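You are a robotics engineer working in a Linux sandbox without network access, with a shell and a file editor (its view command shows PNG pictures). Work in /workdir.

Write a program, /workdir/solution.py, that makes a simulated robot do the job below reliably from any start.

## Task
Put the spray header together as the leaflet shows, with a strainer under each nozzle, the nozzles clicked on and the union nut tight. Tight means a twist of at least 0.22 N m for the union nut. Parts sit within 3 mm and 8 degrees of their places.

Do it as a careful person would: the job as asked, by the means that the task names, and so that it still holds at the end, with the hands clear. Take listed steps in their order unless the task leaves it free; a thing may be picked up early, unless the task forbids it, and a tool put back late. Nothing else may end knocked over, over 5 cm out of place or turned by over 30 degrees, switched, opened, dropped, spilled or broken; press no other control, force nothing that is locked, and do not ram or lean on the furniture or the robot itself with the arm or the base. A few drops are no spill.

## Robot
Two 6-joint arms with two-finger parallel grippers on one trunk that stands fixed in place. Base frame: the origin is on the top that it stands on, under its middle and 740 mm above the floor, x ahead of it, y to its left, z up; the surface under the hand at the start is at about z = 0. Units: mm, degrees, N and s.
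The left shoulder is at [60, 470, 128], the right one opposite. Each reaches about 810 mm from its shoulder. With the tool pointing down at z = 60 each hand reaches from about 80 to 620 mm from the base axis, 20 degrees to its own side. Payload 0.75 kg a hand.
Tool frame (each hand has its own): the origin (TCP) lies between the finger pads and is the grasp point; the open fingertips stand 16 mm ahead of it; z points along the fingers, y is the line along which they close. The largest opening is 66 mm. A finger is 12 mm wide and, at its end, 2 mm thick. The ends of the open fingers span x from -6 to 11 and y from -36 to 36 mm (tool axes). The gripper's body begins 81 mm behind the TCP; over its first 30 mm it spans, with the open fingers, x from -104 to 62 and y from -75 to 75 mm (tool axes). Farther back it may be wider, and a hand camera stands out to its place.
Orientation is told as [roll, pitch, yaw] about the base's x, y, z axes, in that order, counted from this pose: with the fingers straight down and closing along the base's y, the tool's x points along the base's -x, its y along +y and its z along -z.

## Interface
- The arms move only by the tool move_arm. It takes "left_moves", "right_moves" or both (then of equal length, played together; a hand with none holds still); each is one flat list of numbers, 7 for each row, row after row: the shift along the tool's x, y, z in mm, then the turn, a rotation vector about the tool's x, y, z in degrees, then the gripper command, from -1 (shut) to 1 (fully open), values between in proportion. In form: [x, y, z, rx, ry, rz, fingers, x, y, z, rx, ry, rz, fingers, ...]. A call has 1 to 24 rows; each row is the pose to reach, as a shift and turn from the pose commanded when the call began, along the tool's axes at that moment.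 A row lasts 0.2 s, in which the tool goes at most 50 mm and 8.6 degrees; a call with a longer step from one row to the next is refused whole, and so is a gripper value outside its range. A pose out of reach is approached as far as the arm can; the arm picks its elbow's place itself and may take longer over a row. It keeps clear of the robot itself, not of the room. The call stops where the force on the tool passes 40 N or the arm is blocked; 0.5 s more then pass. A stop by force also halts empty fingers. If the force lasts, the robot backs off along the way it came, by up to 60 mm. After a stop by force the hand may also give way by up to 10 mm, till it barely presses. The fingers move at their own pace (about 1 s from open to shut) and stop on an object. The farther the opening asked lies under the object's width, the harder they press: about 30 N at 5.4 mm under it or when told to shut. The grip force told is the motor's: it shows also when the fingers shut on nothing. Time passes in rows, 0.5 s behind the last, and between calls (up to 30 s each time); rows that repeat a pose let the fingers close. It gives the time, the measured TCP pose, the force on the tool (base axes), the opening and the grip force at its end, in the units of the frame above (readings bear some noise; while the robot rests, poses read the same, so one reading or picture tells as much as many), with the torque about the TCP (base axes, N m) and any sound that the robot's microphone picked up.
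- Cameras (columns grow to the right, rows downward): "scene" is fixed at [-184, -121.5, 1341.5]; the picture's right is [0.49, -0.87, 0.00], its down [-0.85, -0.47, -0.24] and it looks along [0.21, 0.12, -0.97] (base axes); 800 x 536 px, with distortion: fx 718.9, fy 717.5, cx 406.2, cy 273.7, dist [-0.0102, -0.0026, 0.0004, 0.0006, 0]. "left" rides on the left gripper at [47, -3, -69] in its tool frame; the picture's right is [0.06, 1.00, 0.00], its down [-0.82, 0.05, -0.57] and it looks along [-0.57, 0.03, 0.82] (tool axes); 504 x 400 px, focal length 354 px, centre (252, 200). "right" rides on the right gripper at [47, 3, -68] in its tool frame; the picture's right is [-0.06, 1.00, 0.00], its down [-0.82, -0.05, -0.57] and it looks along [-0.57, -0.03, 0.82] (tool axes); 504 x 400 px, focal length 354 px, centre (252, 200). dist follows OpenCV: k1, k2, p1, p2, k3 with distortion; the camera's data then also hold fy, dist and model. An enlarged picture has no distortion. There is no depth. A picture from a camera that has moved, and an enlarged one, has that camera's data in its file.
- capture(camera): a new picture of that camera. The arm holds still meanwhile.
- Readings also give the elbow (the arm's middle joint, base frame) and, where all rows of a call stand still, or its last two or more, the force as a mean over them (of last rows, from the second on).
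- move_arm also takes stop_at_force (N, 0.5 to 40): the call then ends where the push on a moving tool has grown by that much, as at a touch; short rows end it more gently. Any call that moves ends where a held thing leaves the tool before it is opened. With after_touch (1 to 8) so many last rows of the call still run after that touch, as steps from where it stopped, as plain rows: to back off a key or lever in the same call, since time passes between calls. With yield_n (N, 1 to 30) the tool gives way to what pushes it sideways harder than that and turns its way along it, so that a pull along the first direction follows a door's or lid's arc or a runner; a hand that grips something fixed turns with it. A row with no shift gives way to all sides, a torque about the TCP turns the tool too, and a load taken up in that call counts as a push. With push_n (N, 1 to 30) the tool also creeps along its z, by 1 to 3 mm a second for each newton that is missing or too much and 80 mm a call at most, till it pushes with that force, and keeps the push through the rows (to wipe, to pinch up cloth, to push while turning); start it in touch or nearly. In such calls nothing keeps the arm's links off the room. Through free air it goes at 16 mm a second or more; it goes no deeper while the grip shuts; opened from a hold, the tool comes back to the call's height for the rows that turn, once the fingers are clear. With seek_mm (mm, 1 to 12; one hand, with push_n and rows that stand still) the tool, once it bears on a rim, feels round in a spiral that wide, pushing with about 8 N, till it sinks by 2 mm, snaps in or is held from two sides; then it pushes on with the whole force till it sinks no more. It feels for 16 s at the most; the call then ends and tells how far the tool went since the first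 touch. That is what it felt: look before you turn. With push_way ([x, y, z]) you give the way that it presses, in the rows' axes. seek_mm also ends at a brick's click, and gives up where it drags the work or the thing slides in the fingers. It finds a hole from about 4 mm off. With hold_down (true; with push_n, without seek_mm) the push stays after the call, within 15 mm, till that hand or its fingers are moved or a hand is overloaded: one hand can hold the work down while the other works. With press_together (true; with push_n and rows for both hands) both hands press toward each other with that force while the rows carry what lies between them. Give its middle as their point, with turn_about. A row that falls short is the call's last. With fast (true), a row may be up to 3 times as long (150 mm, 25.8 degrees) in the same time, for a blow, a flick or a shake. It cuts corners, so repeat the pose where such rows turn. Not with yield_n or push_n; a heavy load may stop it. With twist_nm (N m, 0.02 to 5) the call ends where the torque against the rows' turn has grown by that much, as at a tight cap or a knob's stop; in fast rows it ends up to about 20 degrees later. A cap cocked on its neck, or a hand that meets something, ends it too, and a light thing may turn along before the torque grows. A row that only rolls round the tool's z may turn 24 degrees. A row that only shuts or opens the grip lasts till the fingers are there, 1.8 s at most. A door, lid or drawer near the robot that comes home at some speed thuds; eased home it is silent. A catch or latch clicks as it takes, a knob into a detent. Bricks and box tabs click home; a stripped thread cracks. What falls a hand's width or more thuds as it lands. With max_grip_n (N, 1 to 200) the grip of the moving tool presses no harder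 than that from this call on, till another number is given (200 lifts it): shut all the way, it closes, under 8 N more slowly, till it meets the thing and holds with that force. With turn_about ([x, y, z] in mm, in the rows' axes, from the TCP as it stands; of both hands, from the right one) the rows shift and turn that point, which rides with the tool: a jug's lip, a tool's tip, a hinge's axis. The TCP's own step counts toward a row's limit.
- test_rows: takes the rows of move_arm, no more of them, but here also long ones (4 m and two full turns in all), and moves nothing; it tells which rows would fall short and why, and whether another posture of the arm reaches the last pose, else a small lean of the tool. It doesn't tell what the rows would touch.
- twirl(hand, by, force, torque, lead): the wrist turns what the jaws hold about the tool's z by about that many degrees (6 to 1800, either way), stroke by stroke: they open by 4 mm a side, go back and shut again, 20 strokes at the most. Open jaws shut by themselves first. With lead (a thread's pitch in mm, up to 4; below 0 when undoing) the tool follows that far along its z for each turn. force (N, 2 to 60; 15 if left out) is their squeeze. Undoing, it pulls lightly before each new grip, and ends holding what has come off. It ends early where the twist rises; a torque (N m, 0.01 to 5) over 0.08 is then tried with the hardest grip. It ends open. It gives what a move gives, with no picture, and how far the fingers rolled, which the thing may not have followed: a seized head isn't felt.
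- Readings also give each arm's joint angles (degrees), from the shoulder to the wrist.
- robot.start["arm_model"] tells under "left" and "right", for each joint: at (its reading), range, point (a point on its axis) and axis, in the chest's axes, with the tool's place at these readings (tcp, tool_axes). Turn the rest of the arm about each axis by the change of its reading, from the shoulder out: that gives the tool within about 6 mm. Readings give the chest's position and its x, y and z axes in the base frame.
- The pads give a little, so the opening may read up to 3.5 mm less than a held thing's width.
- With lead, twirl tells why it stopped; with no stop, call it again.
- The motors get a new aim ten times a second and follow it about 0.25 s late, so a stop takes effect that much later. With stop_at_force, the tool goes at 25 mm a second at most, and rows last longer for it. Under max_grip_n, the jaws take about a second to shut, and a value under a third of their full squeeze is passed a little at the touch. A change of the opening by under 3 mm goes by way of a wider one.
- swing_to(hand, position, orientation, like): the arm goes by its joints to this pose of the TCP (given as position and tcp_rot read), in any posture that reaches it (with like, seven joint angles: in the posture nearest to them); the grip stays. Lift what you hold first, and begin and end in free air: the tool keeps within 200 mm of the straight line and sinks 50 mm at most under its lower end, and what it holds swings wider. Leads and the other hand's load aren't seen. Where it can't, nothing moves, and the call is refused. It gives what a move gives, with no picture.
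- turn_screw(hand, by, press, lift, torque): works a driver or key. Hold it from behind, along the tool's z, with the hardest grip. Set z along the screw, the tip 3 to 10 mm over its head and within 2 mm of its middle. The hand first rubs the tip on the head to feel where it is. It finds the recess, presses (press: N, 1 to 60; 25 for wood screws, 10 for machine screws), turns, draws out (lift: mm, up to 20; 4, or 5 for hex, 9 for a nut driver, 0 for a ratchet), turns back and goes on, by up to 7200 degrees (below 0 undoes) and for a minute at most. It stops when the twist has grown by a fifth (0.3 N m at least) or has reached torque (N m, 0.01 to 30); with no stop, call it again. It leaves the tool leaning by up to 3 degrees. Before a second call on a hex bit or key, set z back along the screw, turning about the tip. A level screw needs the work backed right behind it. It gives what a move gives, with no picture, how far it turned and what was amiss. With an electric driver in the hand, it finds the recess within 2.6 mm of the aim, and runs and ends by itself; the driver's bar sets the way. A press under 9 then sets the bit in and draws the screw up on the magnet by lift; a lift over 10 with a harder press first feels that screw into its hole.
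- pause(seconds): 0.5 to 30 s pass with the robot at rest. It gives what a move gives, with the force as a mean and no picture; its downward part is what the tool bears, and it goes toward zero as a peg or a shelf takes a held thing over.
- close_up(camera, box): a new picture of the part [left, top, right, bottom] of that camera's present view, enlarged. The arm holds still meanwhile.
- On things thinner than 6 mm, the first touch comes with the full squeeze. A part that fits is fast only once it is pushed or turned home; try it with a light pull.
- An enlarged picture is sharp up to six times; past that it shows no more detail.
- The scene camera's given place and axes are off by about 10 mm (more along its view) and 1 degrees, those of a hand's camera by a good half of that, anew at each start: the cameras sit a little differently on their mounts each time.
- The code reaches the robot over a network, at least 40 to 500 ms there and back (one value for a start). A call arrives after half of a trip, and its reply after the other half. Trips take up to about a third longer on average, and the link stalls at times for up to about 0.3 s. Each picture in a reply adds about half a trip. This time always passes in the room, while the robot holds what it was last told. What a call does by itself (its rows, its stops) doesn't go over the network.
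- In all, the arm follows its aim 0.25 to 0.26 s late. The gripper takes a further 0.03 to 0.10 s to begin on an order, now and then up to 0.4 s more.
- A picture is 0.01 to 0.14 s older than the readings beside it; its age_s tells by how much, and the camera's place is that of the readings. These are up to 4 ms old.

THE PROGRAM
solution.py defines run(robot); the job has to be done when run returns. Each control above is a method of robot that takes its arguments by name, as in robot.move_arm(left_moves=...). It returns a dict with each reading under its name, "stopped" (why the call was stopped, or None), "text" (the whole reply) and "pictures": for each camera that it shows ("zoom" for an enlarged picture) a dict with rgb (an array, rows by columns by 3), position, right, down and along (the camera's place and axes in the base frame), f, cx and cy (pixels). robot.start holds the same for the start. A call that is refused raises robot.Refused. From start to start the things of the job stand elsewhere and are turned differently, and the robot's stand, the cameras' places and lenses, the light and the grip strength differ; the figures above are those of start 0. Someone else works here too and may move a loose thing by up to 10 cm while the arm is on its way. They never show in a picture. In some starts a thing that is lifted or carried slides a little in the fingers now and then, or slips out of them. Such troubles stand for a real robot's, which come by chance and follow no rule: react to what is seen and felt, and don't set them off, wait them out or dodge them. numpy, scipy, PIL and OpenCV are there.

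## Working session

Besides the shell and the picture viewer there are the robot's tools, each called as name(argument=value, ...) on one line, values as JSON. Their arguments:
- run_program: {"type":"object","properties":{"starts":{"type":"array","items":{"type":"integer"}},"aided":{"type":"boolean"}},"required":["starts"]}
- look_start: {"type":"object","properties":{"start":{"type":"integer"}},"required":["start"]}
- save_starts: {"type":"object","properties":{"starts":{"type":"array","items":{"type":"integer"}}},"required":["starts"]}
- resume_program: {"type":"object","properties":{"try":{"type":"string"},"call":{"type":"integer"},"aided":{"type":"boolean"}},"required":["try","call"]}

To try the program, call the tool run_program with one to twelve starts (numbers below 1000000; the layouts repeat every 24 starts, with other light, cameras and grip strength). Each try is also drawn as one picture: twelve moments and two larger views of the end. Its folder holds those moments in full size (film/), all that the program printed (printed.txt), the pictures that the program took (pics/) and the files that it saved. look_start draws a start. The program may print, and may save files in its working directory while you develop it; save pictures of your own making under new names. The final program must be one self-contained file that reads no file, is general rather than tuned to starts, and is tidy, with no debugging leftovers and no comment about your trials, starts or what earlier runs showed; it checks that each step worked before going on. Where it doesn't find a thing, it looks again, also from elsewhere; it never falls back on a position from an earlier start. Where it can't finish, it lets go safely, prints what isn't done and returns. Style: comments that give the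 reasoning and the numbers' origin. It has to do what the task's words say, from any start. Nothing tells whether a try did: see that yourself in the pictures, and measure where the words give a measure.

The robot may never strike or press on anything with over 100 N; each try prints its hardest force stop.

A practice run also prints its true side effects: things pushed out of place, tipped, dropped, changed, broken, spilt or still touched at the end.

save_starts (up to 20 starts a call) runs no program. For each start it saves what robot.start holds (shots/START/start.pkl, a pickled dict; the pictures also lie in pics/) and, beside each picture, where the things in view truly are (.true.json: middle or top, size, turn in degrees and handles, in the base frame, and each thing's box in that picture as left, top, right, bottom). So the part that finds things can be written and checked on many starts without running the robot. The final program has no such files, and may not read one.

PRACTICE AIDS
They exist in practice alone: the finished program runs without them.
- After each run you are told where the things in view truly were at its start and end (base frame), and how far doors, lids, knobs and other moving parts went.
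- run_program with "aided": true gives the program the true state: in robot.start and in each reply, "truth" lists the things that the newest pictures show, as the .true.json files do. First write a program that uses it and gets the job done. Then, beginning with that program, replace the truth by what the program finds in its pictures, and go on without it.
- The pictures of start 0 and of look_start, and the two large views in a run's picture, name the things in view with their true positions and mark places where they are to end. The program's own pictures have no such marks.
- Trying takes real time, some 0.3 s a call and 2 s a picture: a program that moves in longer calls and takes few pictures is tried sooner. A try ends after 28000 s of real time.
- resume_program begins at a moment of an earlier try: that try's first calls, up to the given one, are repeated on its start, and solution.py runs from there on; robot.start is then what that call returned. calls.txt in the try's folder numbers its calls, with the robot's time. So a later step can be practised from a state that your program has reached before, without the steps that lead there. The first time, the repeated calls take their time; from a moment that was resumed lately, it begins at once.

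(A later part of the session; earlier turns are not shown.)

```bash
cd /workdir; cat src/d_find.py src/e_world.py
```

```text
# The parts

class Kind:
    """A sort of part. Its profile was measured in enlarged pictures.

    probe: a ring (radius, height) on its top that shows its colour. rims: radii of the circles seen there.
    grip: the fingertips' height over its foot. sunk: how much of it a hole may hide.
    meets, seat: its foot's height over the table where it first meets its place, and where it is home.
    tilts: the leans of its axis at which it can come to rest after a fall.
    """

    def __init__(self, name, colour, shape, probe, rims, grip, meets, seat, sunk=0, tilts=()):
        self.name, self.colour, self.shape, self.probe, self.rims = name, colour, shape, probe, rims
        self.grip, self.meets, self.seat, self.tilts = grip, meets, seat, tilts
        self.upper = shape.above(sunk) if sunk else shape
        self.width = 2 * np.interp(grip + 1, *shape.outer.T[::-1])


NOZZLE = Shape([(14, 0), (14, 25.4), (12.4, 28.8), (6, 30.6), (5, 33)], [(10.7, 24), (2.75, 24.1)],
               [(14, 0), (10.7, 0), (14, 25.4), (12.4, 28.8), (5, 33), (2.75, 33)], soft=25.4)
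RESTRICTOR = Kind("flow restrictor", "green", Shape([(8, 0), (8, 28)], [(3, 28)]), (5.5, 28), (8, 3), 19, 40, 24, 16, [90])
WASHER = Kind("washer", "dark", Shape([(15, 0), (15, 8)], [(9, 0), (9, 8)]), (12, 8), (15, 9), 2, 52, 40)
TAIL = Kind("hose tail", "brass", Shape([(15, 0), (15, 3), (11.4, 3), (11.4, 37), (9.7, 43)], [(7, 43)]),
            (8.4, 43), (9.7, 7), 22, 52, 48, 0, [96])
NUT = Kind("union nut", "grey", Shape([(21, 0), (21, 17), (20.4, 20)], [(12.2, 15.5), (12.2, 20)], soft=17),
           (16, 20), (20.5, 12), 6, 91, 43)
NUT_ON_TAIL = Shape([(21, 0), (21, 17), (20.4, 20), (11.4, 20), (11.4, 42)], rims=[(21, 0), (21, 17), (20.4, 20), (11.8, 20)], soft=17)
STRAINER = Kind("strainer", "white", Shape([(5, 0), (6, 1), (6, 6), (6, 18), (6, 23), (5, 24)]), (3, 24), (5.7,), 15, 36, 24, 12, [90])
BLUE = Kind("blue nozzle", "blue", NOZZLE, (9, 28), (13.5,), 12, 48, 24, 0, [90, 151])
RED = Kind("red nozzle", "red", NOZZLE, (9, 28), (13.5,), 12, 48, 24, 0, [90, 151])

# The leaflet: the order of its steps, and what goes on each mouth (blue inside, red outside, then the inlet).
KINDS = [RESTRICTOR, WASHER, TAIL, NUT, STRAINER, BLUE, RED]
STACKS = [[STRAINER, BLUE if abs(a) < 90 else RED] for a, _, _ in MOUTHS[:8]] + [KINDS[:4]]


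class Part:
    """A loose part: where its foot is, and by how much and toward which heading its axis leans."""

    def __init__(self, kind, foot, tilt=0, angle=0):
        self.kind, self.foot, self.tilt, self.angle = kind, foot, tilt, angle
        self.axis = turn([0, 0, angle]) @ turn([0, tilt, 0]) @ UP

    def middle(self):
        return self.foot + self.axis * self.kind.shape.height / 2

    def in_tray(self):
        return self.kind is STRAINER and not self.tilt and self.foot[2] > 2

    def bounds(self):
        """Points round it, with some margin."""
        size = np.hypot(self.kind.shape.radius, self.kind.shape.height / 2) + 3
        return self.middle() + size * np.vstack([np.eye(3), -np.eye(3)])


def tint(view, colour):
    """Mask of the pixels of a colour. The limits lie about halfway between the parts' colours and grey."""
    if not view.tints:
        g = np.log(view.rgb.astype(np.float32) + 10)
        red, blue, light = g[..., 0] - g[..., 1], g[..., 2] - g[..., 1], g.mean(2)
        light = light - np.percentile(light[view.free > 0][::20], 60)
        plain = (abs(red) < 0.2) & (abs(blue) < 0.25)
        view.tints = {"red": (red > 0.5) & (blue > -0.4), "blue": (blue > 0.3) & (red < -0.2),
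                      "green": (red < -0.3) & (blue < -0.2), "brass": (red > 0.08) & (red < 0.45) & (blue < -0.28),
                      "plain": plain, "white": plain & (light > -0.15), "grey": plain & (light < -0.1),
                      "dark": plain & (light < -0.45)}
    return view.tints[colour] * view.free


def share_of(view, colour, points):
    """The share of the visible points that show a colour."""
    points = points[view.shows(points)]
    return float(sample(tint(view, colour), view.pixels(points)).mean()) if len(points) else 0.0


def ring(r, z=0.0, count=24):
    return np.array([r * heading(a) + z * UP for a in np.arange(count) * 360 / count])


def examine(view, kind, foot, half, shape=None):
    """The best place for an upright part near foot, and how sure it is that one stands there (0 to 1)."""
    foot, match, share = view.locate(shape or kind.upper, foot, half)
    return foot, (share > 0.45) * match * min(1.0, share_of(view, kind.colour, foot + ring(*kind.probe)) / 0.75)


def standing(view, kind):
    """What looks like upright parts of a kind in a view. Strainers in their tray stand 4 mm up."""
    z = 4.0 * (kind is STRAINER)
    places, _ = candidates(view, z + kind.probe[1], kind.rims, tint(view, kind.colour), kind.probe[0])
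    found = []
    for p in places:
        raised = z and share_of(view, "plain", at(p, 0) + ring(14, 13)) < 0.5
        found.append(examine(view, kind, view.ground(view.pixels(at(p, z + kind.probe[1])), z * raised + kind.probe[1]) - kind.probe[1] * UP, 3))
    return [[Part(kind, foot)] for foot, sure in found if sure > 0.5]


FLOORS = (0, 14, 24)        # what a fallen part may lie on: the table, the tray, the header's bars


def resting(kind, spot, tilt, angle):
    """A part that rests on a level surface, with its middle over a spot of it."""
    part = Part(kind, spot, tilt, angle)
    radii, heights = kind.shape.outer.T
    part.foot = spot - flat(part.middle() - spot) + (radii * heading(tilt)[1] - heights * part.axis[2]).max() * UP
    return part


def hues(view, kind, middles, axis):
    """How well the colours of a view fit a fallen part at each of these middles (0 to 1)."""
    def probe(image, asides, lift):
        along = np.outer([-0.37, 0, 0.37], kind.shape.height * axis)
        across = np.outer(asides, kind.shape.radius * unit(np.cross(UP, axis)))
        return sample(image, view.pixels(middles[:, None, None] + along[:, None] + across + lift * UP)).mean(2)

    if kind is not STRAINER:
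        return np.minimum(probe(tint(view, kind.colour), [-0.5, 0, 0.5], 0).mean(1) / 0.75, 1)
    # Its ends are brighter than its mesh and than what lies beside them, in the shade too. Blue light shows that best.
    light = np.log(view.rgb[..., 2].astype(np.float32) + 10)
    top, beside = probe(light, [-0.3, 0.3], 5), probe(light, [-1.7, 1.7], 0)
    return (np.tanh(4 * (top[:, ::2].min(1) - top[:, 1])).clip(0) * np.tanh(10 * (top - beside)[:, ::2].min(1)).clip(0)
            * probe(tint(view, "plain"), [0], 5).min(1))


def patches(view, kind):
    """Places where the colours of a view hint at a fallen part of a kind, the clearest first."""
    radius = kind.shape.radius
    places = view.ground(SIZE / 2, radius) + grid(240, 2)
    near = view.shows(places) & (np.hypot(*(places - view.eye).T[:2]) < 0.85 * view.eye[2])
    score = np.zeros(len(places), np.float32)
    if kind is STRAINER:
        score[near] = np.max([hues(view, kind, places[near], heading(angle)) for angle in range(0, 180, 20)], 0)
        score = cv2.GaussianBlur(score.reshape(241, 241), (0, 0), 0.7)
    else:       # a patch of about its size, so neither the tape nor the tray
        score[near] = sample(tint(view, kind.colour), view.pixels(places[near]))
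        inner, outer = (cv2.GaussianBlur(score.reshape(241, 241), (0, 0), radius * share) for share in (0.25, 0.8))
        score = 1.5 * (inner - outer)
    peaks = ((score == cv2.dilate(score, np.ones((9, 9)))) & (score > 0.45)).ravel()
    return places[peaks][np.argsort(-score.ravel()[peaks])[:10]]


def try_lie(view, kind, middle, half, tilt, angle, floor):
    """The best place for a part that lies like this, within `half` mm of the ray to a middle; and how sure it is."""
    rise = resting(kind, floor * UP, tilt, angle).middle()[2]
    part = resting(kind, at(view.ground(view.pixels(middle), rise), floor), tilt, angle)
    part.foot, match, share = view.locate(kind.shape, part.foot, half, part.axis)
    return part, (share > 0.6) * match * hues(view, kind, part.middle()[None], part.axis)[0]


def fallen(view, kind):
    """What looks like fallen parts of a kind in a view; for each, the likeliest ways in which it may lie."""
    for middle in patches(view, kind) if kind.tilts else []:
        tries = [try_lie(view, kind, middle, 0.4 * kind.shape.height - 5, tilt, angle, 0)
                 for tilt in kind.tilts for angle in range(0, 180 if kind in (STRAINER, RESTRICTOR) else 360, 15)]
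        tries.sort(key=lambda one: -one[1])
        if tries[0][1] > 0.35:
            yield [part for part, sure in tries[:4] if sure > 0.8 * tries[0][1]]


def refind(view, part, half):
    """A part as a view shows it within `half` mm of where it is thought to be, and how sure that is."""
    if not part.tilt:
        foot, sure = examine(view, part.kind, part.foot, half)
        return Part(part.kind, foot), sure
    return max((try_lie(view, part.kind, part.middle(), half, part.tilt, part.angle + swing, floor)
                for swing in range(-12, 13, 4) for floor in FLOORS), key=lambda one: one[1])


def bare(view, spot, radius):
    """Whether a view shows nothing but the plain table round a spot."""
    points = grid(radius, 1.5)
    points = spot + points[np.linalg.norm(points, axis=1) < radius]
    seen = points[view.shows(points)]
    return (len(seen) > 0.6 * len(points) and share_of(view, "plain", seen) > 0.97
            and (sample(view.edges, view.pixels(seen))[:, 2] > 0.04 ** 2).mean() < 0.015)


class Grip:
    """How a part sits between the fingers.

    slant: the tool's pitch while the part is upright. foot: the part's foot from TIP, in tool axes.
    """

    def __init__(self, kind, slant):
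        self.kind, self.slant, self.width = kind, slant, kind.width
        self.stands = abs(slant) < 65       # whether the hand can stand the part up without meeting the table
        if abs(slant) < 30:
            self.foot = -kind.grip * self.axis()
        else:       # from the side: round its middle, with the fingertips just past its axis
            self.foot = -0.55 * kind.shape.height * self.axis() - 3 * UP

    def axis(self):
        return turn([0, -self.slant, 0]) @ -UP

    def yaws(self, part):
        """The yaws at which the fingers close across a fallen part."""
        return part.angle + np.arange(-720, 361, 180)

    def pose(self, foot, axis, yaw):
        """The hand's pose that gives the part this foot and axis."""
        pitch = (self.slant + np.degrees(np.arctan2(axis @ heading(yaw), axis[2])) + 180) % 360 - 180
        return np.r_[foot - axes([0, pitch, yaw]) @ self.foot, 0, pitch, yaw]

    def measure(self, view):
        """Finds the part in an enlarged picture, since it may have slid or swung between the pads."""
        def place(x):
            swing = turn([0, -x[3], 0])
            return view.tip + view.tool @ (swing @ self.foot + x[:3]), view.tool @ swing @ self.axis()

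        shape, slides, tries = self.kind.shape, np.arange(-8, 8.1, 0.3), []
        for depth in (-3, 0, 3, 6, 9):
            for swing in range(-20, 21, 4):
                outline = shape.outline(*place(np.array([0, 0, depth, swing])), view.eye)
                match = view.match(outline, slides[:, None] * view.tool[:, 0]) - 0.005 * (abs(slides) + abs(depth) + abs(swing))
                tries.append((match.max(), np.array([slides[match.argmax()], 0, depth, swing])))
        starts = [x for _, x in sorted(tries, key=lambda one: -one[0])[:4]] + [np.zeros(4)]
        view = view.zoom(np.vstack([shape.outline(*place(x), view.eye)[0] for x in starts]))
        fits = [view.refine(shape, place, x, np.array([3, 0.5, 3, 4])) for x in starts]
        matches = [view.match(shape.outline(*place(x), view.eye), np.zeros((1, 3)))[0] - 0.003 * abs(x).sum() for x in fits]
        x = fits[np.argmax(matches)]
        note("  held", self.foot, self.slant, max(matches), np.array(matches), x)
        if max(matches) > 0.3:
            self.foot, self.slant = (place(x)[0] - view.tip) @ view.tool, self.slant + x[3]


class EndGrip:
    """A lying part held by its two ends, for one that has rolled against something. Its top is toward side * y."""

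    stands, slant = False, 90

    def __init__(self, kind, pitch, side):
        self.kind, self.pitch, self.side, self.width = kind, pitch, side, kind.shape.height
        self.foot = -self.width / 2 * self.axis() + 0.5 * kind.shape.radius * UP @ axes([0, pitch, 0])

    def axis(self):
        return np.array([0.0, self.side, 0.0])

    def yaws(self, part):
        return part.angle - 90 * self.side + np.arange(-720, 361, 360)

    def pose(self, foot, axis, yaw):
        return np.r_[foot - axes([0, self.pitch, yaw]) @ self.foot, 0, self.pitch, yaw]


# The table

# Points on the camera, on the gripper's body and on the wrist, from TIP in tool axes.
BODY = np.array([(x, y, -78) for x in (30, 50) for y in (-20, 0, 20)] + [*ring(45, -170, 8), *ring(45, -220, 8)]
                + [(x, y, -h) for h in (97, 127) for x in np.linspace(-107, 59, 9) for y in np.linspace(-75, 75, 8)])

# Where parts may be, and what the hands aim at to look there (x, y, yaw; mirrored for the right hand).
TABLE = np.array([(x, y, 15) for x in range(-20, 411, 25) for y in range(-525, 526, 25)], float)
OUTLOOKS = [(x, y, yaw) for x in (80, 150, 220, 290) for y in range(0, 421, 70) for yaw in (0, -90)]


def hand_points(opening):
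    """BODY, and points on the fingers, which widen toward the hand."""
    return np.vstack([BODY, [(x, side * y, -h) for h in (0, 6, 13, 22, 32, 45, 60, 78) for side in (-1, 1)
                             for x in (-5 - 0.35 * h, 0, 5 + 0.3 * h)
                             for y in (opening / 2, min(opening / 2 + 1.5 + 0.58 * h, 75))]])


class Bench:
    """What is known of the table: the header and what is on it, the loose parts, and the room among them."""

    def __init__(self, arms, header):
        self.arms, self.header, self.parts = arms, header, []
        self.level = [0] * 9        # how many parts of its stack each mouth has
        self.fast = set()           # the mouths whose nozzle has clicked or whose nut is tight
        self.taken = []             # spots that turned out not to be bare
        self.failed = []            # where a part could not be picked up, and with what grip
        self.relayed = False        # whether the last of the parts is on its way to a mouth
        self.back = 360.0           # the leaflet's foot is at least this far ahead

    def missing(self, kind):
        return [k for k, stack in enumerate(STACKS) if kind in stack[self.level[k]:]]

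    def posts(self, but=None):
        """Everything on the table as upright cylinders (x, y, radius, top), but for what stands at one place."""
        bars = [(a, b, 0) for a in np.linspace(-130, 130, 21) for b in (-42, 42)]
        things = [(p, 18, 24) for p in bars @ turn([0, 0, self.header[2]]).T + at(self.header, 0)]
        things.append((self.header, 33, 28))
        for k, mouth in enumerate(mouths(self.header)):
            things.append((mouth, 16 if k == 8 else 10, mouth[2]))
            things += [(mouth, kind.width / 2, kind.seat + kind.shape.height) for kind in STACKS[k][:self.level[k]]]
        for part in self.parts:
            shape = part.kind.shape
            if part.foot is not but:
                things += [(p, shape.radius, p[2] + shape.radius * heading(part.tilt)[1])
                           for p in np.linspace(part.foot, part.foot + shape.height * part.axis, 3)]
        things += [((0, 0), 50, 70), ((0, 0), 18, 2000)]        # the trunk
        things += [(arm.shoulder, *size) for arm in self.arms for size in ((105, 25), (55, 170))]
        return np.array([(p[0], p[1], r, top) for p, r, top in things if but is None or span(p, but) > 3])

    def room(self, pose, hand, posts):
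        """The least distance in mm between the hand's points in this pose and anything else."""
        p = pose[:3] + hand @ axes(pose[3:]).T
        aside = np.hypot(p[:, None, 0] - posts[:, 0], p[:, None, 1] - posts[:, 1]) - posts[:, 2]
        leaflet = 0.9 * (self.back + 0.42 * p[:, 2] - p[:, 0])       # it leans back by 24 degrees
        return min(np.maximum(aside, p[:, None, 2] - posts[:, 3]).min(), leaflet.min(), p[:len(BODY), 2].min())

    def on_header(self, p):
        a, b, _ = abs(flat(p - at(self.header, 0)) @ turn([0, 0, self.header[2]]))
        return (a < 140 and abs(b - 42) < 15) or (a < 25 and b < 42)

    def sweep(self, places, weights, count):
        """Views from high above, each from where the most is seen of the places that have been seen the least."""
        posts, hand, options = self.posts(), hand_points(66), []
        for arm in self.arms:
            for x, y, yaw in OUTLOOKS:
                pose = aim(arm, np.array([x, y * arm.side, 0]), 330, [0, 10, yaw * arm.side])
                if self.room(pose, hand, posts) > 30 and arm.reaches(pose):
                    R = axes(pose[3:])
                    rays = places - pose[:3] - R @ (arm.mount[0] - TIP)
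                    u, v, w = (rays @ R @ arm.mount[1]).T
                    # In the picture with a margin, above or between the open fingers, and within 40 degrees of plumb.
                    shown = (abs(u) < 0.62 * w) & (abs(v) < 0.48 * w) & ((abs(u) < 0.24 * w) | (v < -0.27 * w))
                    options.append((arm, pose, shown & (np.hypot(*rays.T[:2]) < -0.85 * rays[:, 2])))
        pose = min((arm.pose() for arm in self.arms), key=lambda pose: abs(pose[1]))
        for _ in range(count):
            gains = [weights[shown].sum() * np.exp(-span(pose, other) / 700) for _, other, shown in options]
            arm, pose, shown = options.pop(np.argmax(gains))
            yield overlook(self.arms, arm, pose)
            weights[shown] *= 0.05

    # Looking at the header

    def sight(self, view, k, half, level=None):
        """Where a view shows the top of mouth k's stack, and how surely it is what it should be."""
        mouth, level = mouths(self.header)[k], self.level[k] if level is None else level
        if level == 0:
            foot, match, share = view.locate(INLET if k == 8 else PORT, mouth, half)
            return foot, match * (share > 0.55)
        kind = STACKS[k][level - 1]
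        heights = {NUT: (43, 40, 37), BLUE: (30, 24), RED: (30, 24)}.get(kind, (kind.seat,))       # loose to fast
        shape = NUT_ON_TAIL if kind is NUT else None
        return max((examine(view, kind, at(mouth, z), half, shape) for z in heights), key=lambda hit: hit[1])

    def align(self, view):
        """Fits the header's place to the ports that a view shows; says how well they showed."""
        hits = [self.sight(view, k, 6) for k in range(8)]
        good = [k for k, (_, sure) in enumerate(hits) if sure > 0.45]
        if len(good) < 4:
            return 0.0
        seen, drawn = np.array([hits[k][0][:2] for k in good]) @ [1, 1j], MOUTHS[good, :2] @ [1, 1j]
        angle = np.angle(np.vdot(drawn - drawn.mean(), seen - seen.mean()))
        middle = (seen - drawn * np.exp(1j * angle)).mean()
        self.header = np.array([middle.real, middle.imag, np.degrees(angle)])
        return sum(sure for _, sure in hits)

    def inspect(self):
        """Finds the header anew, and sees what is on each mouth."""
        tops = {(STACKS[k][n - 1].seat + STACKS[k][n - 1].probe[1], STACKS[k][n - 1].rims) if n else EMPTY_PORT
                for k, n in enumerate(self.level[:8])}
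        old = self.header[2]
        found, view = find_header(self.arms, tops)
        fits = []
        for yaw in (found[2], found[2] + 180):      # its two ends differ only by what is on them
            self.header = np.r_[found[:2], yaw]
            fits.append((self.align(view) + 0.2 * np.cos(np.radians(yaw - old)), self.header))
        self.header = max(fits, key=lambda fit: fit[0])[1]
        tops = mouths(self.header) + np.outer([12] * 8 + [25], UP)
        unseen = np.ones(9)
        for view in self.sweep(tops, unseen, 8):
            for k in np.nonzero(unseen)[0]:
                bounds = tops[k] + np.vstack([ring(22, z) for z in (-25, 25)] if k == 8 else [ring(16, z) for z in (-15, 15)])
                if view.shows(bounds).all() and span(tops[k], view.eye) < view.eye[2] - tops[k, 2] and self.review(view.zoom(bounds), k):
                    unseen[k] = 0
            if not unseen.any():
                break

    def review(self, view, k):
        """Corrects the count of the parts on mouth k by a view of it; says whether that view was clear."""
        now = self.level[k]
        sure = {n: self.sight(view, k, 5, n)[1] for n in range(len(STACKS[k]) + 1) if abs(n - now) < 2}
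        note("inspect", k, now, {n: round(float(s), 2) for n, s in sure.items()})
        if sure.get(now + 1, 0) > 0.55:
            self.level[k] += 1
        elif sure[now] < 0.35 and sure.get(now - 1, 0) > 0.6:
            self.level[k] -= 1
            self.fast.discard(k)
        return sure[self.level[k]] > 0.5

    # Looking for the loose parts

    def wanted(self):
        """The kinds of which not all are accounted for; the larger first, as a smaller may seem to lie in them."""
        kinds = sorted(KINDS, key=lambda kind: -kind.shape.radius)
        return [kind for kind in kinds if sum(part.kind is kind for part in self.parts) < len(self.missing(kind))]

    def failures(self, part):
        return [grip for middle, grip in self.failed if grip.kind is part.kind and span(middle, part.middle()) < 10]

    def new(self, part):
        """Whether a part is clear of the leaflet, the header and the known parts, and has not proved a phantom."""
        p = part.middle()
        return (p[0] < 425 and (part.tilt or not self.on_header(p)) and len(self.failures(part)) < 4
                and all(span(p, other.middle()) > part.kind.shape.radius + other.kind.shape.radius - 4 for other in self.parts))

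    def hide_known(self, view):
        fitted = [Part(kind, at(mouth, kind.seat)) for mouth, stack, level in zip(mouths(self.header), STACKS, self.level)
                  for kind in stack[:level]]
        for part in self.parts + fitted:
            if view.shows(part.bounds()).any():
                view.hide(part.kind.shape, part.foot, part.axis)

    def survey(self):
        """Looks over the table till all loose parts are found. Each is confirmed in an enlarged picture.

        Fallen parts are looked for only when all upright ones are known, as an upright part may pass for one.
        """
        self.parts, self.relayed = [], False
        middle = (TABLE[:, 0] > 10) & (TABLE[:, 0] < 390) & (abs(TABLE[:, 1]) < 400)
        for finder in (standing, fallen):
            for view in self.sweep(TABLE, np.where(middle, 1.0, 0.1), 28) if self.wanted() else []:
                if finder is fallen:
                    self.hide_known(view)
                for kind in self.wanted():
                    for guesses in finder(view, kind):
                        if kind in self.wanted() and self.new(guesses[0]):
                            close = view.zoom(guesses[0].bounds())
                            part, sure = max((refind(close, guess, 3) for guess in guesses), key=lambda one: one[1])
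                            note("found", kind.name, part.middle(), part.tilt, part.angle, sure, [t[:3] for t in true(near=part.middle()) if span(t[1], part.middle()) < 30])
                            if sure > 0.62:
                                self.parts.append(part)
                if not self.wanted():
                    break
        # A part that stands as it was set out is well clear of the leaflet; a fallen one may lie against it.
        self.back = max([self.back] + [part.middle()[0] + part.kind.shape.radius + (3 if part.tilt else 15) for part in self.parts])
```

```bash
cd /workdir; cat src/f_plan.py src/g_job.py
```

```text
# Choosing arm, grip and pose

SLANTS = (0, -12, 12, -22, 22)      # a slight slant of the hand lengthens its reach

# The hand pitches about 40 degrees one way and 55 the other before it meets the table, which together is the quarter
# turn that stands a lying part up. With the other slants a fallen part is first laid where there is room for that.
SIDE_SLANTS = (40, -55, 90, -90, 70, -70, 110, -110, 125, -130)


def backed(pose, grip):
    """The pose from which the empty hand looks at a part that it grips at `pose`: 38 mm short of its top."""
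    angles = [0, max(pose[4], min(SLANTS)), pose[5]]        # pitched further, the camera would see the table edge on
    return np.r_[pose[:3] - (grip.kind.shape.height - grip.kind.grip + 38) * axes(angles)[:, 2], angles]


def waiting(pose, grip, attempt=0):
    """The pose from which the hand looks at a mouth: the held part is 35 mm over it, and aside so as not to hide it.

    A small part is looked over. Tail and nut fill too much of the picture, and are looked past, to the left
    or right; so are the others if the first attempt has failed.
    """
    kind = grip.kind
    large = kind in (TAIL, NUT)
    side = (-1) ** attempt * (40 if large else 28 if attempt else 0)
    ahead = kind.shape.radius + 0.75 * grip.slant - (15 if large else 7 if attempt else -1)
    aside = ahead * heading(pose[5]) + side * heading(pose[5] + 90)
    return lifted(pose, kind.meets - kind.seat + 35) + np.r_[aside, 0, 0, 0]


def opening_for(grip):
    return min(grip.width + 15, 66)


def footprint(grip):
    """The radius of the spot that the held part covers when it is put down."""
    return max(grip.kind.shape.radius, 0 if grip.stands else grip.kind.shape.height / 2)


class Planner(Bench):

    def stance(self, arm, grip, part, looking=backed):
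        """The best pose for holding a part where it is, and its merit; None if there is none.

        Room counts up to 14 mm. Near full stretch the arm steps coarsely, which counts against a pose.
        """
        middle, distance = arm.bearing(part.foot), span(part.foot, arm.shoulder)
        # Close to its base the hand fits only with its fingers closing across the line to the shoulder.
        yaws = middle + (np.arange(-165, 166, 15) if distance > 185 else np.arange(-15, 16, 5))
        yaws = grip.yaws(part) if part.tilt else yaws
        posts, hand, options = self.posts(part.foot), hand_points(opening_for(grip)), []
        for yaw in yaws[abs(yaws - middle) < 167]:
            pose = grip.pose(part.foot, part.axis, yaw)
            look = looking(pose, grip)
            stretch = max(arm.stretch(look), arm.stretch(lifted(pose, look[2] - pose[2])))
            if abs(pose[4]) < 62 and stretch < 594:
                room = min(self.room(pose, hand, posts), self.room(look, hand, posts))
                # The forearm must pass the trunk, which stands at the origin.
                forearm = np.linspace(arm.shoulder, pose[:3] - 216 * axes(pose[3:])[:, 2], 20)
                if room > 3 and np.hypot(*forearm.T[:2]).min() > 75:
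                    options.append((min(room, 14) - abs(yaw - middle) / 60 - max(stretch - 565, 0) / 6, pose, look))
        for merit, pose, look in sorted(options, key=lambda option: -option[0]):
            way = [climb(arm, look)[1], look, *(lifted(pose, height) for height in (50, 35, 20, 10, 0))]
            if (arm.reaches(pose) and arm.reaches(look) and arm.reaches(way[0], 600)
                    and min(self.room(step, hand, posts) for step in (way[0], climb(arm, look)[0])) > 3
                    and (distance > 235 and abs(pose[4]) < 30 or arm.clears(way))):
                return pose, merit
        return None

    def stance_at(self, arm, grip, k, attempt=0):
        """The same for a part at home on mouth k."""
        home = Part(grip.kind, at(mouths(self.header)[k], grip.kind.seat))
        return self.stance(arm, grip, home, looking=lambda pose, grip: waiting(pose, grip, attempt))

    def peek(self, arm, spot, yaw):
        """A pose from which a spot is seen past the side of the held part; None if neither side has room."""
        looks = [climb(arm, aim(arm, spot + side * heading(yaw + 90), 230, [0, 0, yaw], 14))[1] for side in (90, -90)]
        posts, hand = self.posts(), hand_points(66)
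        return min((look for look in looks if self.room(look, hand, posts) > 20 and span(look, arm.shoulder) > 200
                    and arm.reaches(look, 600)), key=arm.stretch, default=None)

    def takes(self, part, standing_only=False):
        """The ways of taking a part (merit, arm, grip, pose), the best first.

        A grip that leads to another counts for less, and so does the sort of grip that has failed here.
        """
        takes = []
        for arm in self.arms:
            grips = [Grip(part.kind, slant) for slant in (SIDE_SLANTS if part.tilt else SLANTS)]
            if 0 < part.tilt < 120:
                grips += [EndGrip(part.kind, pitch, side) for pitch in (0, -20, 20, -40, 33) for side in (-1, 1)]
            for grip in grips:
                if (grip.stands or not standing_only) and (stance := self.stance(arm, grip, part)):
                    failed = sum(type(other) is type(grip) and other.stands == grip.stands for other in self.failures(part))
                    cost = abs(stance[0][4]) / 6 + 30 * (not grip.stands) + 10 * isinstance(grip, EndGrip) + 45 * failed
                    takes.append((stance[1] - cost, arm, grip, stance[0]))
        return sorted(takes, key=lambda take: -take[0])

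    def direct(self, part, k):
        """The best way of taking a part with which it can go straight onto mouth k; None if there is none."""
        ways = [] if part.tilt else [(take, self.stance_at(*take[1:3], k)) for take in self.takes(part)]
        return max(((take[0] + stance[1], *take[1:]) for take, stance in ways if stance), key=lambda take: take[0], default=None)

    def spots(self, arm, grip, k=None):
        """Free spots (as a part there, and the hand's pose) from which the held part can go on toward mouth k.

        It is stood up if the grip allows that, else laid so that the next grip will.
        """
        kind, posts = grip.kind, self.posts()
        places = grid(300, 20) + [220, 0, 0]
        free = (np.linalg.norm(places[:, None, :2] - posts[:, :2], axis=2) - posts[:, 2]).min(1)
        free = np.minimum(free, self.back - places[:, 0]) - footprint(grip)
        goal = arm.pose() if k is None else mouths(self.header)[k]
        for i in np.argsort(np.linalg.norm(places[:, :2] - goal[:2], axis=1) - 4 * np.minimum(free, 40)):
            p = places[i]
            reach = [span(p, each.shoulder) for each in (arm, *self.arms)]
            if free[i] < 18 or p[0] < 60 or reach[0] > 650 or min(reach) <= 235 or any(span(p, q) < 30 for q in self.taken):
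                continue
            for part in [Part(kind, p)] if grip.stands else [resting(kind, p, kind.tilts[0], a) for a in range(0, 360, 45)]:
                stance = self.stance(arm, grip, part)
                if stance and (k is None or (self.takes(part, True) if part.tilt else self.direct(part, k))):
                    yield part, stance[0]
                    break

    def route(self, part, k):
        """The next way of taking a part toward mouth k, and whether it gets there in one go; None if there is none."""
        take = self.direct(part, k)
        if take:
            return take[1:], True
        return next(((take[1:], False) for take in self.takes(part) if next(self.spots(*take[1:3], k), None)), None)


# Doing it

TIGHT = 0.5     # N m: twice what is asked, as the wrist's own friction is part of the reading

# For the planner, the shut fingertips are a part whose place is the top of a nozzle, loose (63) or home (57).
FINGERTIPS = Kind("fingertips", None, Shape([(1, 0), (1, 1)]), None, None, 0, 63, 57)


class Job(Planner):

    def __init__(self, arms, header):
        super().__init__(arms, header)
        self.begun = False
        self.draws = 0

    def clear_for(self, arm):
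        withdraw(self.arms[arm is self.arms[0]])

    def pick(self, arm, grip, pose, part):
        kind = part.kind
        self.clear_for(arm)
        self.failed.append((part.middle(), grip))       # till it is in the hand
        travel(arm, backed(pose, grip), opening=opening_for(grip))
        seen, sure = refind(arm.look(), part, 13)
        note("pick", kind.name, arm.hand, grip.slant, pose, sure, seen.foot - part.foot, type(grip).__name__, seen.angle - part.angle)
        if sure < 0.5:
            raise Trouble(f"the {kind.name} is not at {np.round(part.foot[:2])}")
        pose = grip.pose(seen.foot, seen.axis, pose[5] + seen.angle - part.angle)
        if part.tilt:       # so low down, the height is felt for
            arm.settle(lifted(pose, 16))
            arm.snapped = False
            height = arm.press(pose, 4, lambda height: 2.5, -2)
            note("  felt", height, true(near=seen.foot))
            if height > 5:
                raise Trouble(f"something is in the way beside the {kind.name}")
        else:
            arm.settle(pose)
        arm.jaws(0, max_grip_n=200)
        note("  grip", arm.width, (arm.pose() - pose)[:5])
        if not -4 < arm.width - grip.width < 2:        # the pads give, so it reads up to 3.5 mm less
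            raise Trouble(f"the {kind.name} was not gripped")
        pose = arm.pose()
        centred = grip.foot * [0, 1, 0]     # the closing fingers draw it to their middle
        grip.foot = (seen.foot - pose[:3]) @ axes(pose[3:]) * [1, 0, 1] + centred
        arm.grip = grip
        self.failed.pop()
        self.parts.remove(part)

    def release(self, arm):
        """Opens the jaws, lifts the hand straight off the part and looks at it."""
        grip, arm.grip, here = arm.grip, None, arm.pose()
        look = backed(here, grip)
        arm.jaws(opening_for(grip))
        arm.move(lifted(here, 0.7 * (look[2] - here[2])), look)
        return arm.look()

    def put(self, arm, k=None):
        """Sets the held part down on a bare spot of the table."""
        grip = arm.grip
        for part, pose in self.spots(arm, grip, k):
            middle = at(part.middle(), 0)
            look = self.peek(arm, middle, pose[5])
            if look is None:
                continue
            travel(arm, look)
            view = arm.look()
            note("put", middle, pose, bare(view, middle, footprint(grip) + 14))
            if bare(view, middle, footprint(grip) + 14):
                break
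            self.taken.append(middle)
        else:
            raise Trouble(f"there is no room to put the {grip.kind.name} down")
        if abs(grip.slant) < 30:
            grip.measure(view)
        pose = grip.pose(part.foot, part.axis, pose[5])
        travel(arm, lifted(pose, 30))
        arm.descend(lifted(pose, 4))
        arm.snapped = False
        height = arm.press(pose, 4, lambda height: 2)
        if height > 6:
            self.taken.append(middle)
            raise Trouble(f"the {grip.kind.name} met something on its way down")
        part, sure = refind(self.release(arm), part, 13)
        note("  stands", height, sure, part.middle(), part.tilt, part.angle, true(near=part.foot))
        if sure < 0.5:
            raise Trouble(f"the {grip.kind.name} did not stay where it was put")
        self.parts.append(part)

    def take_aim(self, arm, k, attempt):
        """Looks at mouth k and at the held part; the pose that brings that home, or None if the mouth is not seen."""
        grip = arm.grip
        stance = self.stance_at(arm, grip, k, attempt)
        if stance is None:
            return None
        travel(arm, waiting(stance[0], grip, attempt))
        view = arm.look()
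        mouth, sure = self.sight(view, k, 8)
        note("fit", k, attempt, stance[0], sure, flat(mouth - mouths(self.header)[k]))
        if sure < (0.5 if self.level[k] else 0.65):      # an empty mouth has no colour to vouch for it
            return None
        grip.measure(view)
        return grip.pose(at(mouth, grip.kind.seat), UP, stance[0][5])

    def enter(self, arm, home, attempt):
        """Lowers the held part into its place; says whether it got there. If not, it is lifted off again."""
        grip, kind = arm.grip, arm.grip.kind
        depth = kind.meets - kind.seat
        arm.move(lifted(home, depth + 22))
        arm.descend(lifted(home, depth + 4))
        note("  over", (arm.pose() - home)[:5], true(kind.name.split()[-1], home))
        # Heights may be 2 to 3 mm off. A nozzle is only slid on here: the port's rim stops it at 12, the bead at 6.
        nozzle = kind.shape is NOZZLE
        enough, entered = (9, 10) if nozzle else (-7, 2.5) if kind is TAIL else (1.5, min(depth - 4.5, 6))
        height = arm.press(home, 6, lambda h: 0.5 * h - 3 if 16 < h < depth - 4 else 3.5, enough)
        note("  seat", height, False, true(kind.name.split()[-1], home))
        if height > entered and (attempt > 1 or not nozzle):        # seeking might click a nozzle on askew
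            arm.seek()
            height = arm.pose()[2] - home[2] - 1.5 * (not nozzle)
            note("  sought", height, arm.reply["stopped"], true(kind.name.split()[-1], home))
        if height < entered or arm.snapped:
            return True
        arm.move(lifted(arm.pose(), depth + 20 - height))
        return False

    def fit(self, arm, k):
        """Brings the held part home on mouth k, lets go and sees that it stays there."""
        kind, unseen, arm.snapped = arm.grip.kind, 0, False
        for attempt in range(5):
            home = self.take_aim(arm, k, attempt)
            unseen += home is None
            if unseen > 1:
                raise Trouble(f"the place for the {kind.name} is not where it was")
            if home is not None and self.enter(arm, home, attempt):
                break
        else:
            raise Trouble(f"the {kind.name} does not go into its place")
        _, sure = self.sight(self.release(arm), k, 8, self.level[k] + 1)
        if arm.snapped:
            self.fast.add(k)
        note("  fitted", sure, true(kind.name.split()[-1], mouths(self.header)[k]))
        if sure < 0.5:
            raise Trouble(f"the {kind.name} was not seen in its place")
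        self.level[k] += 1

    def draw_tray(self, blocked):
        """Draws the tray 20 mm off the arm's base, by the nearest strainer that can be gripped."""
        for part in sorted(self.parts, key=lambda part: span(part.foot, blocked.foot)):
            if part.in_tray() and (takes := self.takes(part)):
                _, arm, grip, pose = takes[0]
                self.pick(arm, grip, pose, part)
                arm.move(arm.pose() + np.r_[20 * heading(arm.bearing(blocked.foot)), 0, 0, 0], speed=5)
                self.release(arm)
                break
        self.draws += 1
        self.survey()

    def bring(self, kind, k):
        """Takes one part a stage nearer to mouth k: onto it, or onto a spot from which that can be done."""
        # Mouths are served from the left, so the part nearest the left arm goes first. Fallen ones wait till
        # there is more room, and a part that has just been set down goes on.
        parts = sorted((part for part in self.parts if part.kind is kind),
                       key=lambda part: (part.tilt, span(part.foot, self.arms[0].shoulder)))
        parts, self.relayed = self.parts[-1:] if self.relayed else parts, False
        for part in parts:
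            if part.in_tray() and self.draws < 2 and not self.takes(part):
                return self.draw_tray(part)
            if route := self.route(part, k):
                break
        else:
            raise Trouble(f"no {kind.name} was found{' within reach' if parts else ''}")
        (arm, grip, pose), direct = route
        self.pick(arm, grip, pose, part)
        if self.on_header(part.foot):
            arm.move(lifted(arm.pose(), 30), speed=10)
        if direct:
            self.fit(arm, k)
        else:
            self.put(arm, k)
            self.relayed = True

    def click(self, k):
        """Presses a nozzle home with the shut fingertips; if it will not snap, it is left to be taken off again.

        Pressed by its sides it would tip, as they lie so near its foot. It snaps at 8 to 15 N.
        """
        top = at(mouths(self.header)[k], FINGERTIPS.seat)
        arms = sorted(self.arms, key=lambda arm: span(arm.shoulder, top))
        ways = ((arm, grip, stance[0]) for grip in (Grip(FINGERTIPS, slant) for slant in SLANTS) for arm in arms
                if (stance := self.stance(arm, grip, Part(FINGERTIPS, top))))
        arm, grip, home = next(ways, [None] * 3)
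        if arm is None:
            raise Trouble("a nozzle is out of reach")
        self.clear_for(arm)
        arm.snapped = False
        for force in (20, 26, 30):
            travel(arm, backed(home, grip), opening=30)
            foot, sure = self.sight(arm.look(), k, 8)
            note("click", k, arm.hand, grip.slant, home, sure, true("nozzle", foot))
            if sure < 0.4:
                raise Trouble("a nozzle is not where it was")
            home[:2] = foot[:2]
            arm.move(lifted(home, 32), opening=0)
            arm.descend(lifted(home, 10))
            arm.press(home, force, lambda height: 3)
            note("  pressed", (arm.pose() - home)[:3], arm.push, arm.snapped, true("nozzle", foot))
            arm.move(lifted(arm.pose(), 30))
            note("  clicked", true("nozzle", foot))
            if arm.snapped:
                return self.fast.add(k)
        self.level[k] -= 1
        self.parts.append(Part(STACKS[k][-1], foot))
        self.relayed = True

    def tighten(self):
        """Runs the nut down in long strokes with a light grip, then pulls it tight in small steps."""
        inlet = mouths(self.header)[8]
        arm = min(self.arms, key=lambda arm: span(arm.shoulder, inlet))
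        self.clear_for(arm)

        def around(z, yaw):     # the wrist rolls about the TCP; the nut's middle goes a third of the way from there to TIP
            return np.r_[at(inlet, z) + 0.67 * flat(axes([0, 0, yaw]) @ TIP), 0, 0, yaw]

        posts, hand = self.posts(inlet), hand_points(60)
        runs = [[]]
        for yaw in arm.bearing(inlet) + np.arange(150, -151, -10):
            if self.room(around(43, yaw), hand, posts) > 4:
                runs[-1].append(yaw)
            else:
                runs.append([])
        yaws = max(runs, key=len)
        if len(yaws) < 5:
            raise Trouble("there is no room to turn the nut")
        for stroke in range(2200 // int(yaws[0] - yaws[-1] - 25)):      # some three turns of 2 mm bring it home
            # Each stroke may drag the header a little, so the nut is sighted anew from above.
            travel(arm, around(ALOFT, yaws[0]), opening=60)
            inlet, sure = self.sight(arm.look(), 8, 10)
            note("nut", arm.hand, yaws[0], yaws[-1], sure, inlet, true("header"))
            if sure < 0.5:
                raise Trouble("the nut is not where it was")
            self.header[:2] = inlet[:2]
            arm.settle(around(inlet[2] + NUT.grip, yaws[0]))
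            arm.jaws(0, max_grip_n=15)
            if not -4 < arm.width - NUT.width < 3:
                raise Trouble("the nut was not gripped")
            snug = arm.roll(arm.pose()[5] - yaws[-1] - 25, 2, twist_nm=0.15)
            note("  stroke", yaws[0] - arm.pose()[5], arm.twist, arm.width, snug)
            tight = snug and self.pull_tight(arm, yaws[-1])
            arm.jaws(60, max_grip_n=200)
            arm.move(lifted(arm.pose(), 50), around(ALOFT, arm.pose()[5]))
            if tight:
                self.fast.add(8)
                return self.inspect()
        raise Trouble("the nut does not come tight")

    def pull_tight(self, arm, last_yaw):
        """Turns the gripped nut on in small steps; says whether it came tight before the wrist ran out of room.

        The header begins to turn on the table at about 0.6 N m, so a twist that stays high counts as well.
        """
        arm.jaws(0, max_grip_n=200)
        twists = [0, 0, 0]
        while arm.pose()[5] > last_yaw:
            arm.roll(3 if len(twists) == 3 or twists[-1] > 0.15 else 8)
            note("  pull", arm.twist)
            twists.append(arm.twist)
            if twists[-1] > TIGHT or min(twists[-4:]) > 0.7 * TIGHT:
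                return True
        return False

    def next_step(self):
        """The first step of the leaflet that is still open, as a function; None if there is none."""
        order = np.argsort(-mouths(self.header)[:, 1])
        for kind in KINDS:
            for k in order:
                stack, level = STACKS[k], self.level[k]
                if stack[level:level + 1] == [kind]:
                    return lambda: self.bring(kind, k)
                if stack[-1] is kind and level == len(stack) and k not in self.fast:
                    return self.tighten if kind is NUT else lambda: self.click(k)
        return None

    def free_hands(self):
        """Puts down what is held, opens the jaws and parks both arms."""
        for arm in self.arms:
            if arm.grip and arm.width > arm.grip.width - 5:
                self.put(arm)
            arm.grip = None
            if arm.opening == 0:
                arm.jaws(min(max(arm.width + 15, 30), 66), max_grip_n=200)
        for arm in sorted(self.arms, key=lambda arm: arm.pose()[2]):
            withdraw(arm)

    def undone(self):
        """What is still open, in words."""
        todo = [f"{len(self.missing(kind))} x {kind.name} not fitted" for kind in KINDS if self.missing(kind)]
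        loose = [stack[-1] for k, stack in enumerate(STACKS) if self.level[k] == len(stack) and k not in self.fast]
        return todo + [f"{kind.name} not {'tight' if kind is NUT else 'clicked on'}" for kind in loose]

    def take_stock(self):
        """With empty hands: what is on the header, and where the other parts are."""
        self.free_hands()
        if self.begun:
            self.inspect()
        self.begun = True
        if self.undone():
            self.survey()

    def work(self):
        """Works through the leaflet. It takes stock at the start, after any trouble and at the end.

        It gives up after twelve steps or troubles in a row that have brought it no further.
        """
        best, idle, unsure = 0, 0, True
        while idle < 12:
            try:
                if unsure or not self.undone():
                    self.take_stock()
                    if not self.undone():
                        return
                    unsure = False
                mark(self)
                self.next_step()()
            except Trouble as trouble:
                note("TROUBLE", trouble, [t for t in true() if t[2] > 10])
                print(f"Taking stock, as {trouble}.")
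                unsure = True
            progress = sum(self.level) + len(self.fast)
            best, idle = max(best, progress), 0 if progress > best else idle + 1
```

```bash
cd /workdir; mv dev/nt.py dev/notes.py; rm -rf dev/__pycache__; cat mk.py dev/dbg.py dev/q1.py dev/d3.py ed.py lg.py dev/notes.py
```

```text
# usage: mk.py experiment.py [run call]  -> builds solution.py for practice
import sys,glob,pickle,base64
s=''.join(open(f).read() for f in sorted(glob.glob('src/*.py')))+open('dev/dbg.py').read()+open(sys.argv[1]).read()
if len(sys.argv)>2:
    S=pickle.load(open(f'runs/{sys.argv[2]}/states.pkl','rb'))
    if len(sys.argv)==3: print(list(S)); sys.exit()
    s+='\nSTATE=%r\n'%base64.b64encode(S[int(sys.argv[3])])
open('solution.py','w').write(s); compile(s,'solution.py','exec')

import time,pickle,base64,zlib,traceback
np.set_printoptions(precision=2,suppress=True,linewidth=200)
SPY=[]
NOTES=[]
def note(*a):
    s=' '.join(map(str,['[%d %.0f]'%(SPY[0].n,SPY[0].t) if SPY else '',*[round(float(x),2) if isinstance(x,(float,np.floating)) else x for x in a]]))
    NOTES.append(s+'\n'); open('notes.txt','a').write(s+'\n')
    if 'UNDONE' in s or 'Traceback' in s: print(s[:12],s[-160:])
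def mark(b): SPY[0].mark(b)
def true(name=None,near=None):
    T=[t for t in SPY[0].truth or [] if name is None or name in t['name']]
    if near is not None: T=sorted(T,key=lambda t:span(t['centre'],near))[:1]
    return [(t['name'],t['centre'],t['tilt'],t['foot_top_z'],t['yaw']) for t in T]
class Spy:
    def __init__(s,robot,state=None):
        s.r=robot; s.start=state['start'] if state else robot.start; [p.setdefault('rgb',np.zeros((2,2,3),np.uint8)) for p in s.start['pictures'].values()]; s.Refused=robot.Refused; s.log=[('start',{},s.slim(s.start))]; s.n=state['n'] if state else 0; s.truth=robot.start.get('truth'); s.t=0; SPY.append(s); s.arms=[]; s.bench=None; s.states={}
    def slim(s,o):
        d={a:b for a,b in o.items() if a not in('pictures',)}
        d['pictures']={c:{a:(b if a!='rgb' else cv2.imencode('.png',b)[1]) for a,b in p.items()} for c,p in o.get('pictures',{}).items()}
        if d['pictures']: d['cal']={a.hand:(a.errors.copy(),a.width) for a in getattr(s,'arms',[])}
        d['n']=s.__dict__.get('n',0)
        return d
    def __getattr__(s,name):
        if name=='arms': return []
        def f(**k):
            t0=time.time(); o=getattr(s.r,name)(**k); s.n+=1; t1=time.time(); d=s.slim(o); d['wall']=(t0,t1,time.process_time(),list(o.get('pictures',{})))
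            if name=='move_arm': d['pictures']={}
            s.log.append((name,k,d)); s.truth=o.get('truth',s.truth); s.t=o.get('time',s.t)
            return o
        return f
    def mark(s,b):
        st={k:v for k,v in s.start.items() if k not in('pictures','truth')}; st['pictures']={c:{a:x for a,x in p.items() if a!='rgb'} for c,p in s.start['pictures'].items()}
        s.states[s.n]=zlib.compress(pickle.dumps(dict(n=s.n,start=st,arms=[(a.errors,a.pull,a.opening,a.q) for a in s.arms],header=b.header,back=b.back,extra={k:v for k,v in b.__dict__.items() if k in('level','fast','taken','relayed','begun','draws')},parts=[(KINDS.index(p.kind),{k:v for k,v in p.__dict__.items() if k!='kind'}) for p in b.parts])))
    def save(s):
        b=pickle.dumps(s.log)
        for i in range(0,len(b),30000000): open('log.pkl.%02d'%(i//30000000),'wb').write(b[i:i+30000000])
        pickle.dump(s.states,open('states.pkl','wb'))
def begin(robot,cls=None):
    cls=cls or Bench
    state=pickle.loads(zlib.decompress(base64.b64decode(STATE))) if 'STATE' in globals() else None
    r=Spy(robot,state)
    if state:
        for p in r.start['pictures'].values(): p['rgb']=np.zeros((2,2,3),np.uint8)
    arms=r.arms=[Arm(r,h) for h in('left','right')]
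    if state:
        o=robot.pause(seconds=0.5); r.n+=1
        for a,x in zip(arms,state['arms']): a.errors,a.pull,a.opening,a.q=x; a.take(o)
        b=cls(arms,state['header']); b.back=state['back']; b.__dict__.update(state.get('extra',{}))
        for k,d in state['parts']: p=Part(KINDS[k],None); p.__dict__.update(d); b.parts.append(p)
    else:
        for a in arms: withdraw(a)
        b=cls(arms,calibrate(arms))
    return r,b
def run(robot):
    r,b=begin(robot,Job)
    try:
        b.begun='STATE' in globals()
        b.work(); b.free_hands(); note('UNDONE',b.undone())
    except Exception: note(traceback.format_exc())
    finally:
        r.save(); open('notes.txt','w').write(''.join(NOTES))
def drops(r,b,kinds):
    rng=np.random.default_rng(int(abs(b.header[0])*100))
    for kind in kinds:
        try:
            ps=[p for p in b.parts if p.kind is kind and b.takes(p)]
            part=ps[rng.integers(len(ps))]
            _,arm,grip,pose=b.takes(part)[0]
            b.pick(arm,grip,pose,part)
            here=arm.pose(); t=rng.uniform(0,1); m=mouths(b.header)[rng.choice(b.missing(kind))]
            goal=in_the_open(arm,np.r_[here[:3]*(1-t)+t*m,here[3:]],125); goal[4]=rng.choice([0,15])
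            if arm.stretch(goal)>590: goal=in_the_open(arm,here,125)
            travel(arm,goal); arm.grip=None; arm.jaws(60); arm.take(r.pause(seconds=3)); note('DROP',kind.name,goal)
        except Trouble as e:
            note('TROUBLE',e); b.free_hands()
    b.free_hands(); b.failed=[]
def standup(b):
    unsure=True; troubles=0
    for _ in range(24):
        try:
            if unsure:
                b.free_hands(); mark(b); b.survey(); unsure=False; note('WANTED',[k.name for k in b.wanted()],[(p.kind.name,p.middle(),p.tilt,p.angle) for p in b.parts if p.tilt])
            mark(b)
            for part in [p for p in b.parts if p.tilt][::-1]:
                k=b.missing(part.kind)[0]; t0=time.process_time(); route=b.route(part,k); note('ROUTE',part.kind.name,part.middle(),part.tilt,route and (route[0][0].hand,type(route[0][1]).__name__,route[0][1].slant,route[0][2]),time.process_time()-t0)
                if route: break
            else: break
            arm,grip,pose=route[0]; b.pick(arm,grip,pose,part); b.put(arm,k)
        except Trouble as e:
            note('TROUBLE',e); unsure=True; troubles+=1
            if troubles>2: break
    b.free_hands(); note('UNDONE',[k.name for k in b.wanted()],[p.kind.name for p in b.parts if p.tilt],troubles)
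def run(robot):
    r,b=begin(robot,Job)
    try:
        if 'STATE' not in globals():
            b.take_stock(); drops(r,b,[TAIL,RESTRICTOR,STRAINER,STRAINER,BLUE,RED,BLUE])
        standup(b)
    except Exception: note(traceback.format_exc())
    finally:
        r.save(); open('notes.txt','w').write(''.join(NOTES))
def sub(f,*pairs):
    f='/workdir/'+(f if '/' in f else 'src/'+f); s=open(f).read()
    for a,b in zip(pairs[::2],pairs[1::2]):
        assert s.count(a)==1,(f,s.count(a),a); s=s.replace(a,b)
    open(f,'w').write(s)
def between(f,a,b,new):
    f='/workdir/'+(f if '/' in f else 'src/'+f); s=open(f).read(); i=s.index(a); j=s.index(b,i) if b else len(s)
    open(f,'w').write(s[:i]+new+s[j:])
import pickle,glob
def LOG(run): return pickle.loads(b''.join(open(f,'rb').read() for f in sorted(glob.glob(f'/workdir/runs/{run}/log.pkl*'))))
# compact notes of the recovery part
import re,sys
for run in sys.argv[1:]:
    print('==',run); on=False; ls=open(f'/workdir/runs/{run}/notes.txt').read().split('\n')
    last=max([i for i,l in enumerate(ls) if 'DROP' in l],default=0)
    for l in ls[last+1:]:
        l=re.sub(r'(\d)\.\d*(?=[ \],)])',lambda m:m[0] if re.match(r'0\.',m[0]) and False else m[0],l)
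        m=re.match(r'\[(\d+) \d+\] found (.*?) \[(.*?)\] (\d+) (\S+) (\S+) (.*)',l)
        if m and m[4]=='0' and (float(m[6])<=.62 or re.search(r'\], [0-5]\)\]$',l) or m[7]=='[]' and 'nozzle' in m[2] or 'nut' in m[2]): continue
        if m and m[4]!='0' and float(m[6])<.45 and not re.search(r'\], (\d\d+)\)\]$',l): continue
        if 'WANTED' in l: l=l[:l.index(']',l.index('WANTED'))+1]
        l=re.sub(r'^\[(\d+) \d+\]',r'\1',l)
        l=re.sub(r'\[[-\d. ,]+\]',lambda m:'['+' '.join('%.0f'%float(x) for x in m[0][1:-1].replace(',',' ').split())+']',l)
        l=l.replace('array','').replace("'",'').replace('flow restrictor','restr').replace('jet strainer','str').replace(' nozzle','').replace('hose ','')
        print(l[:150])
```

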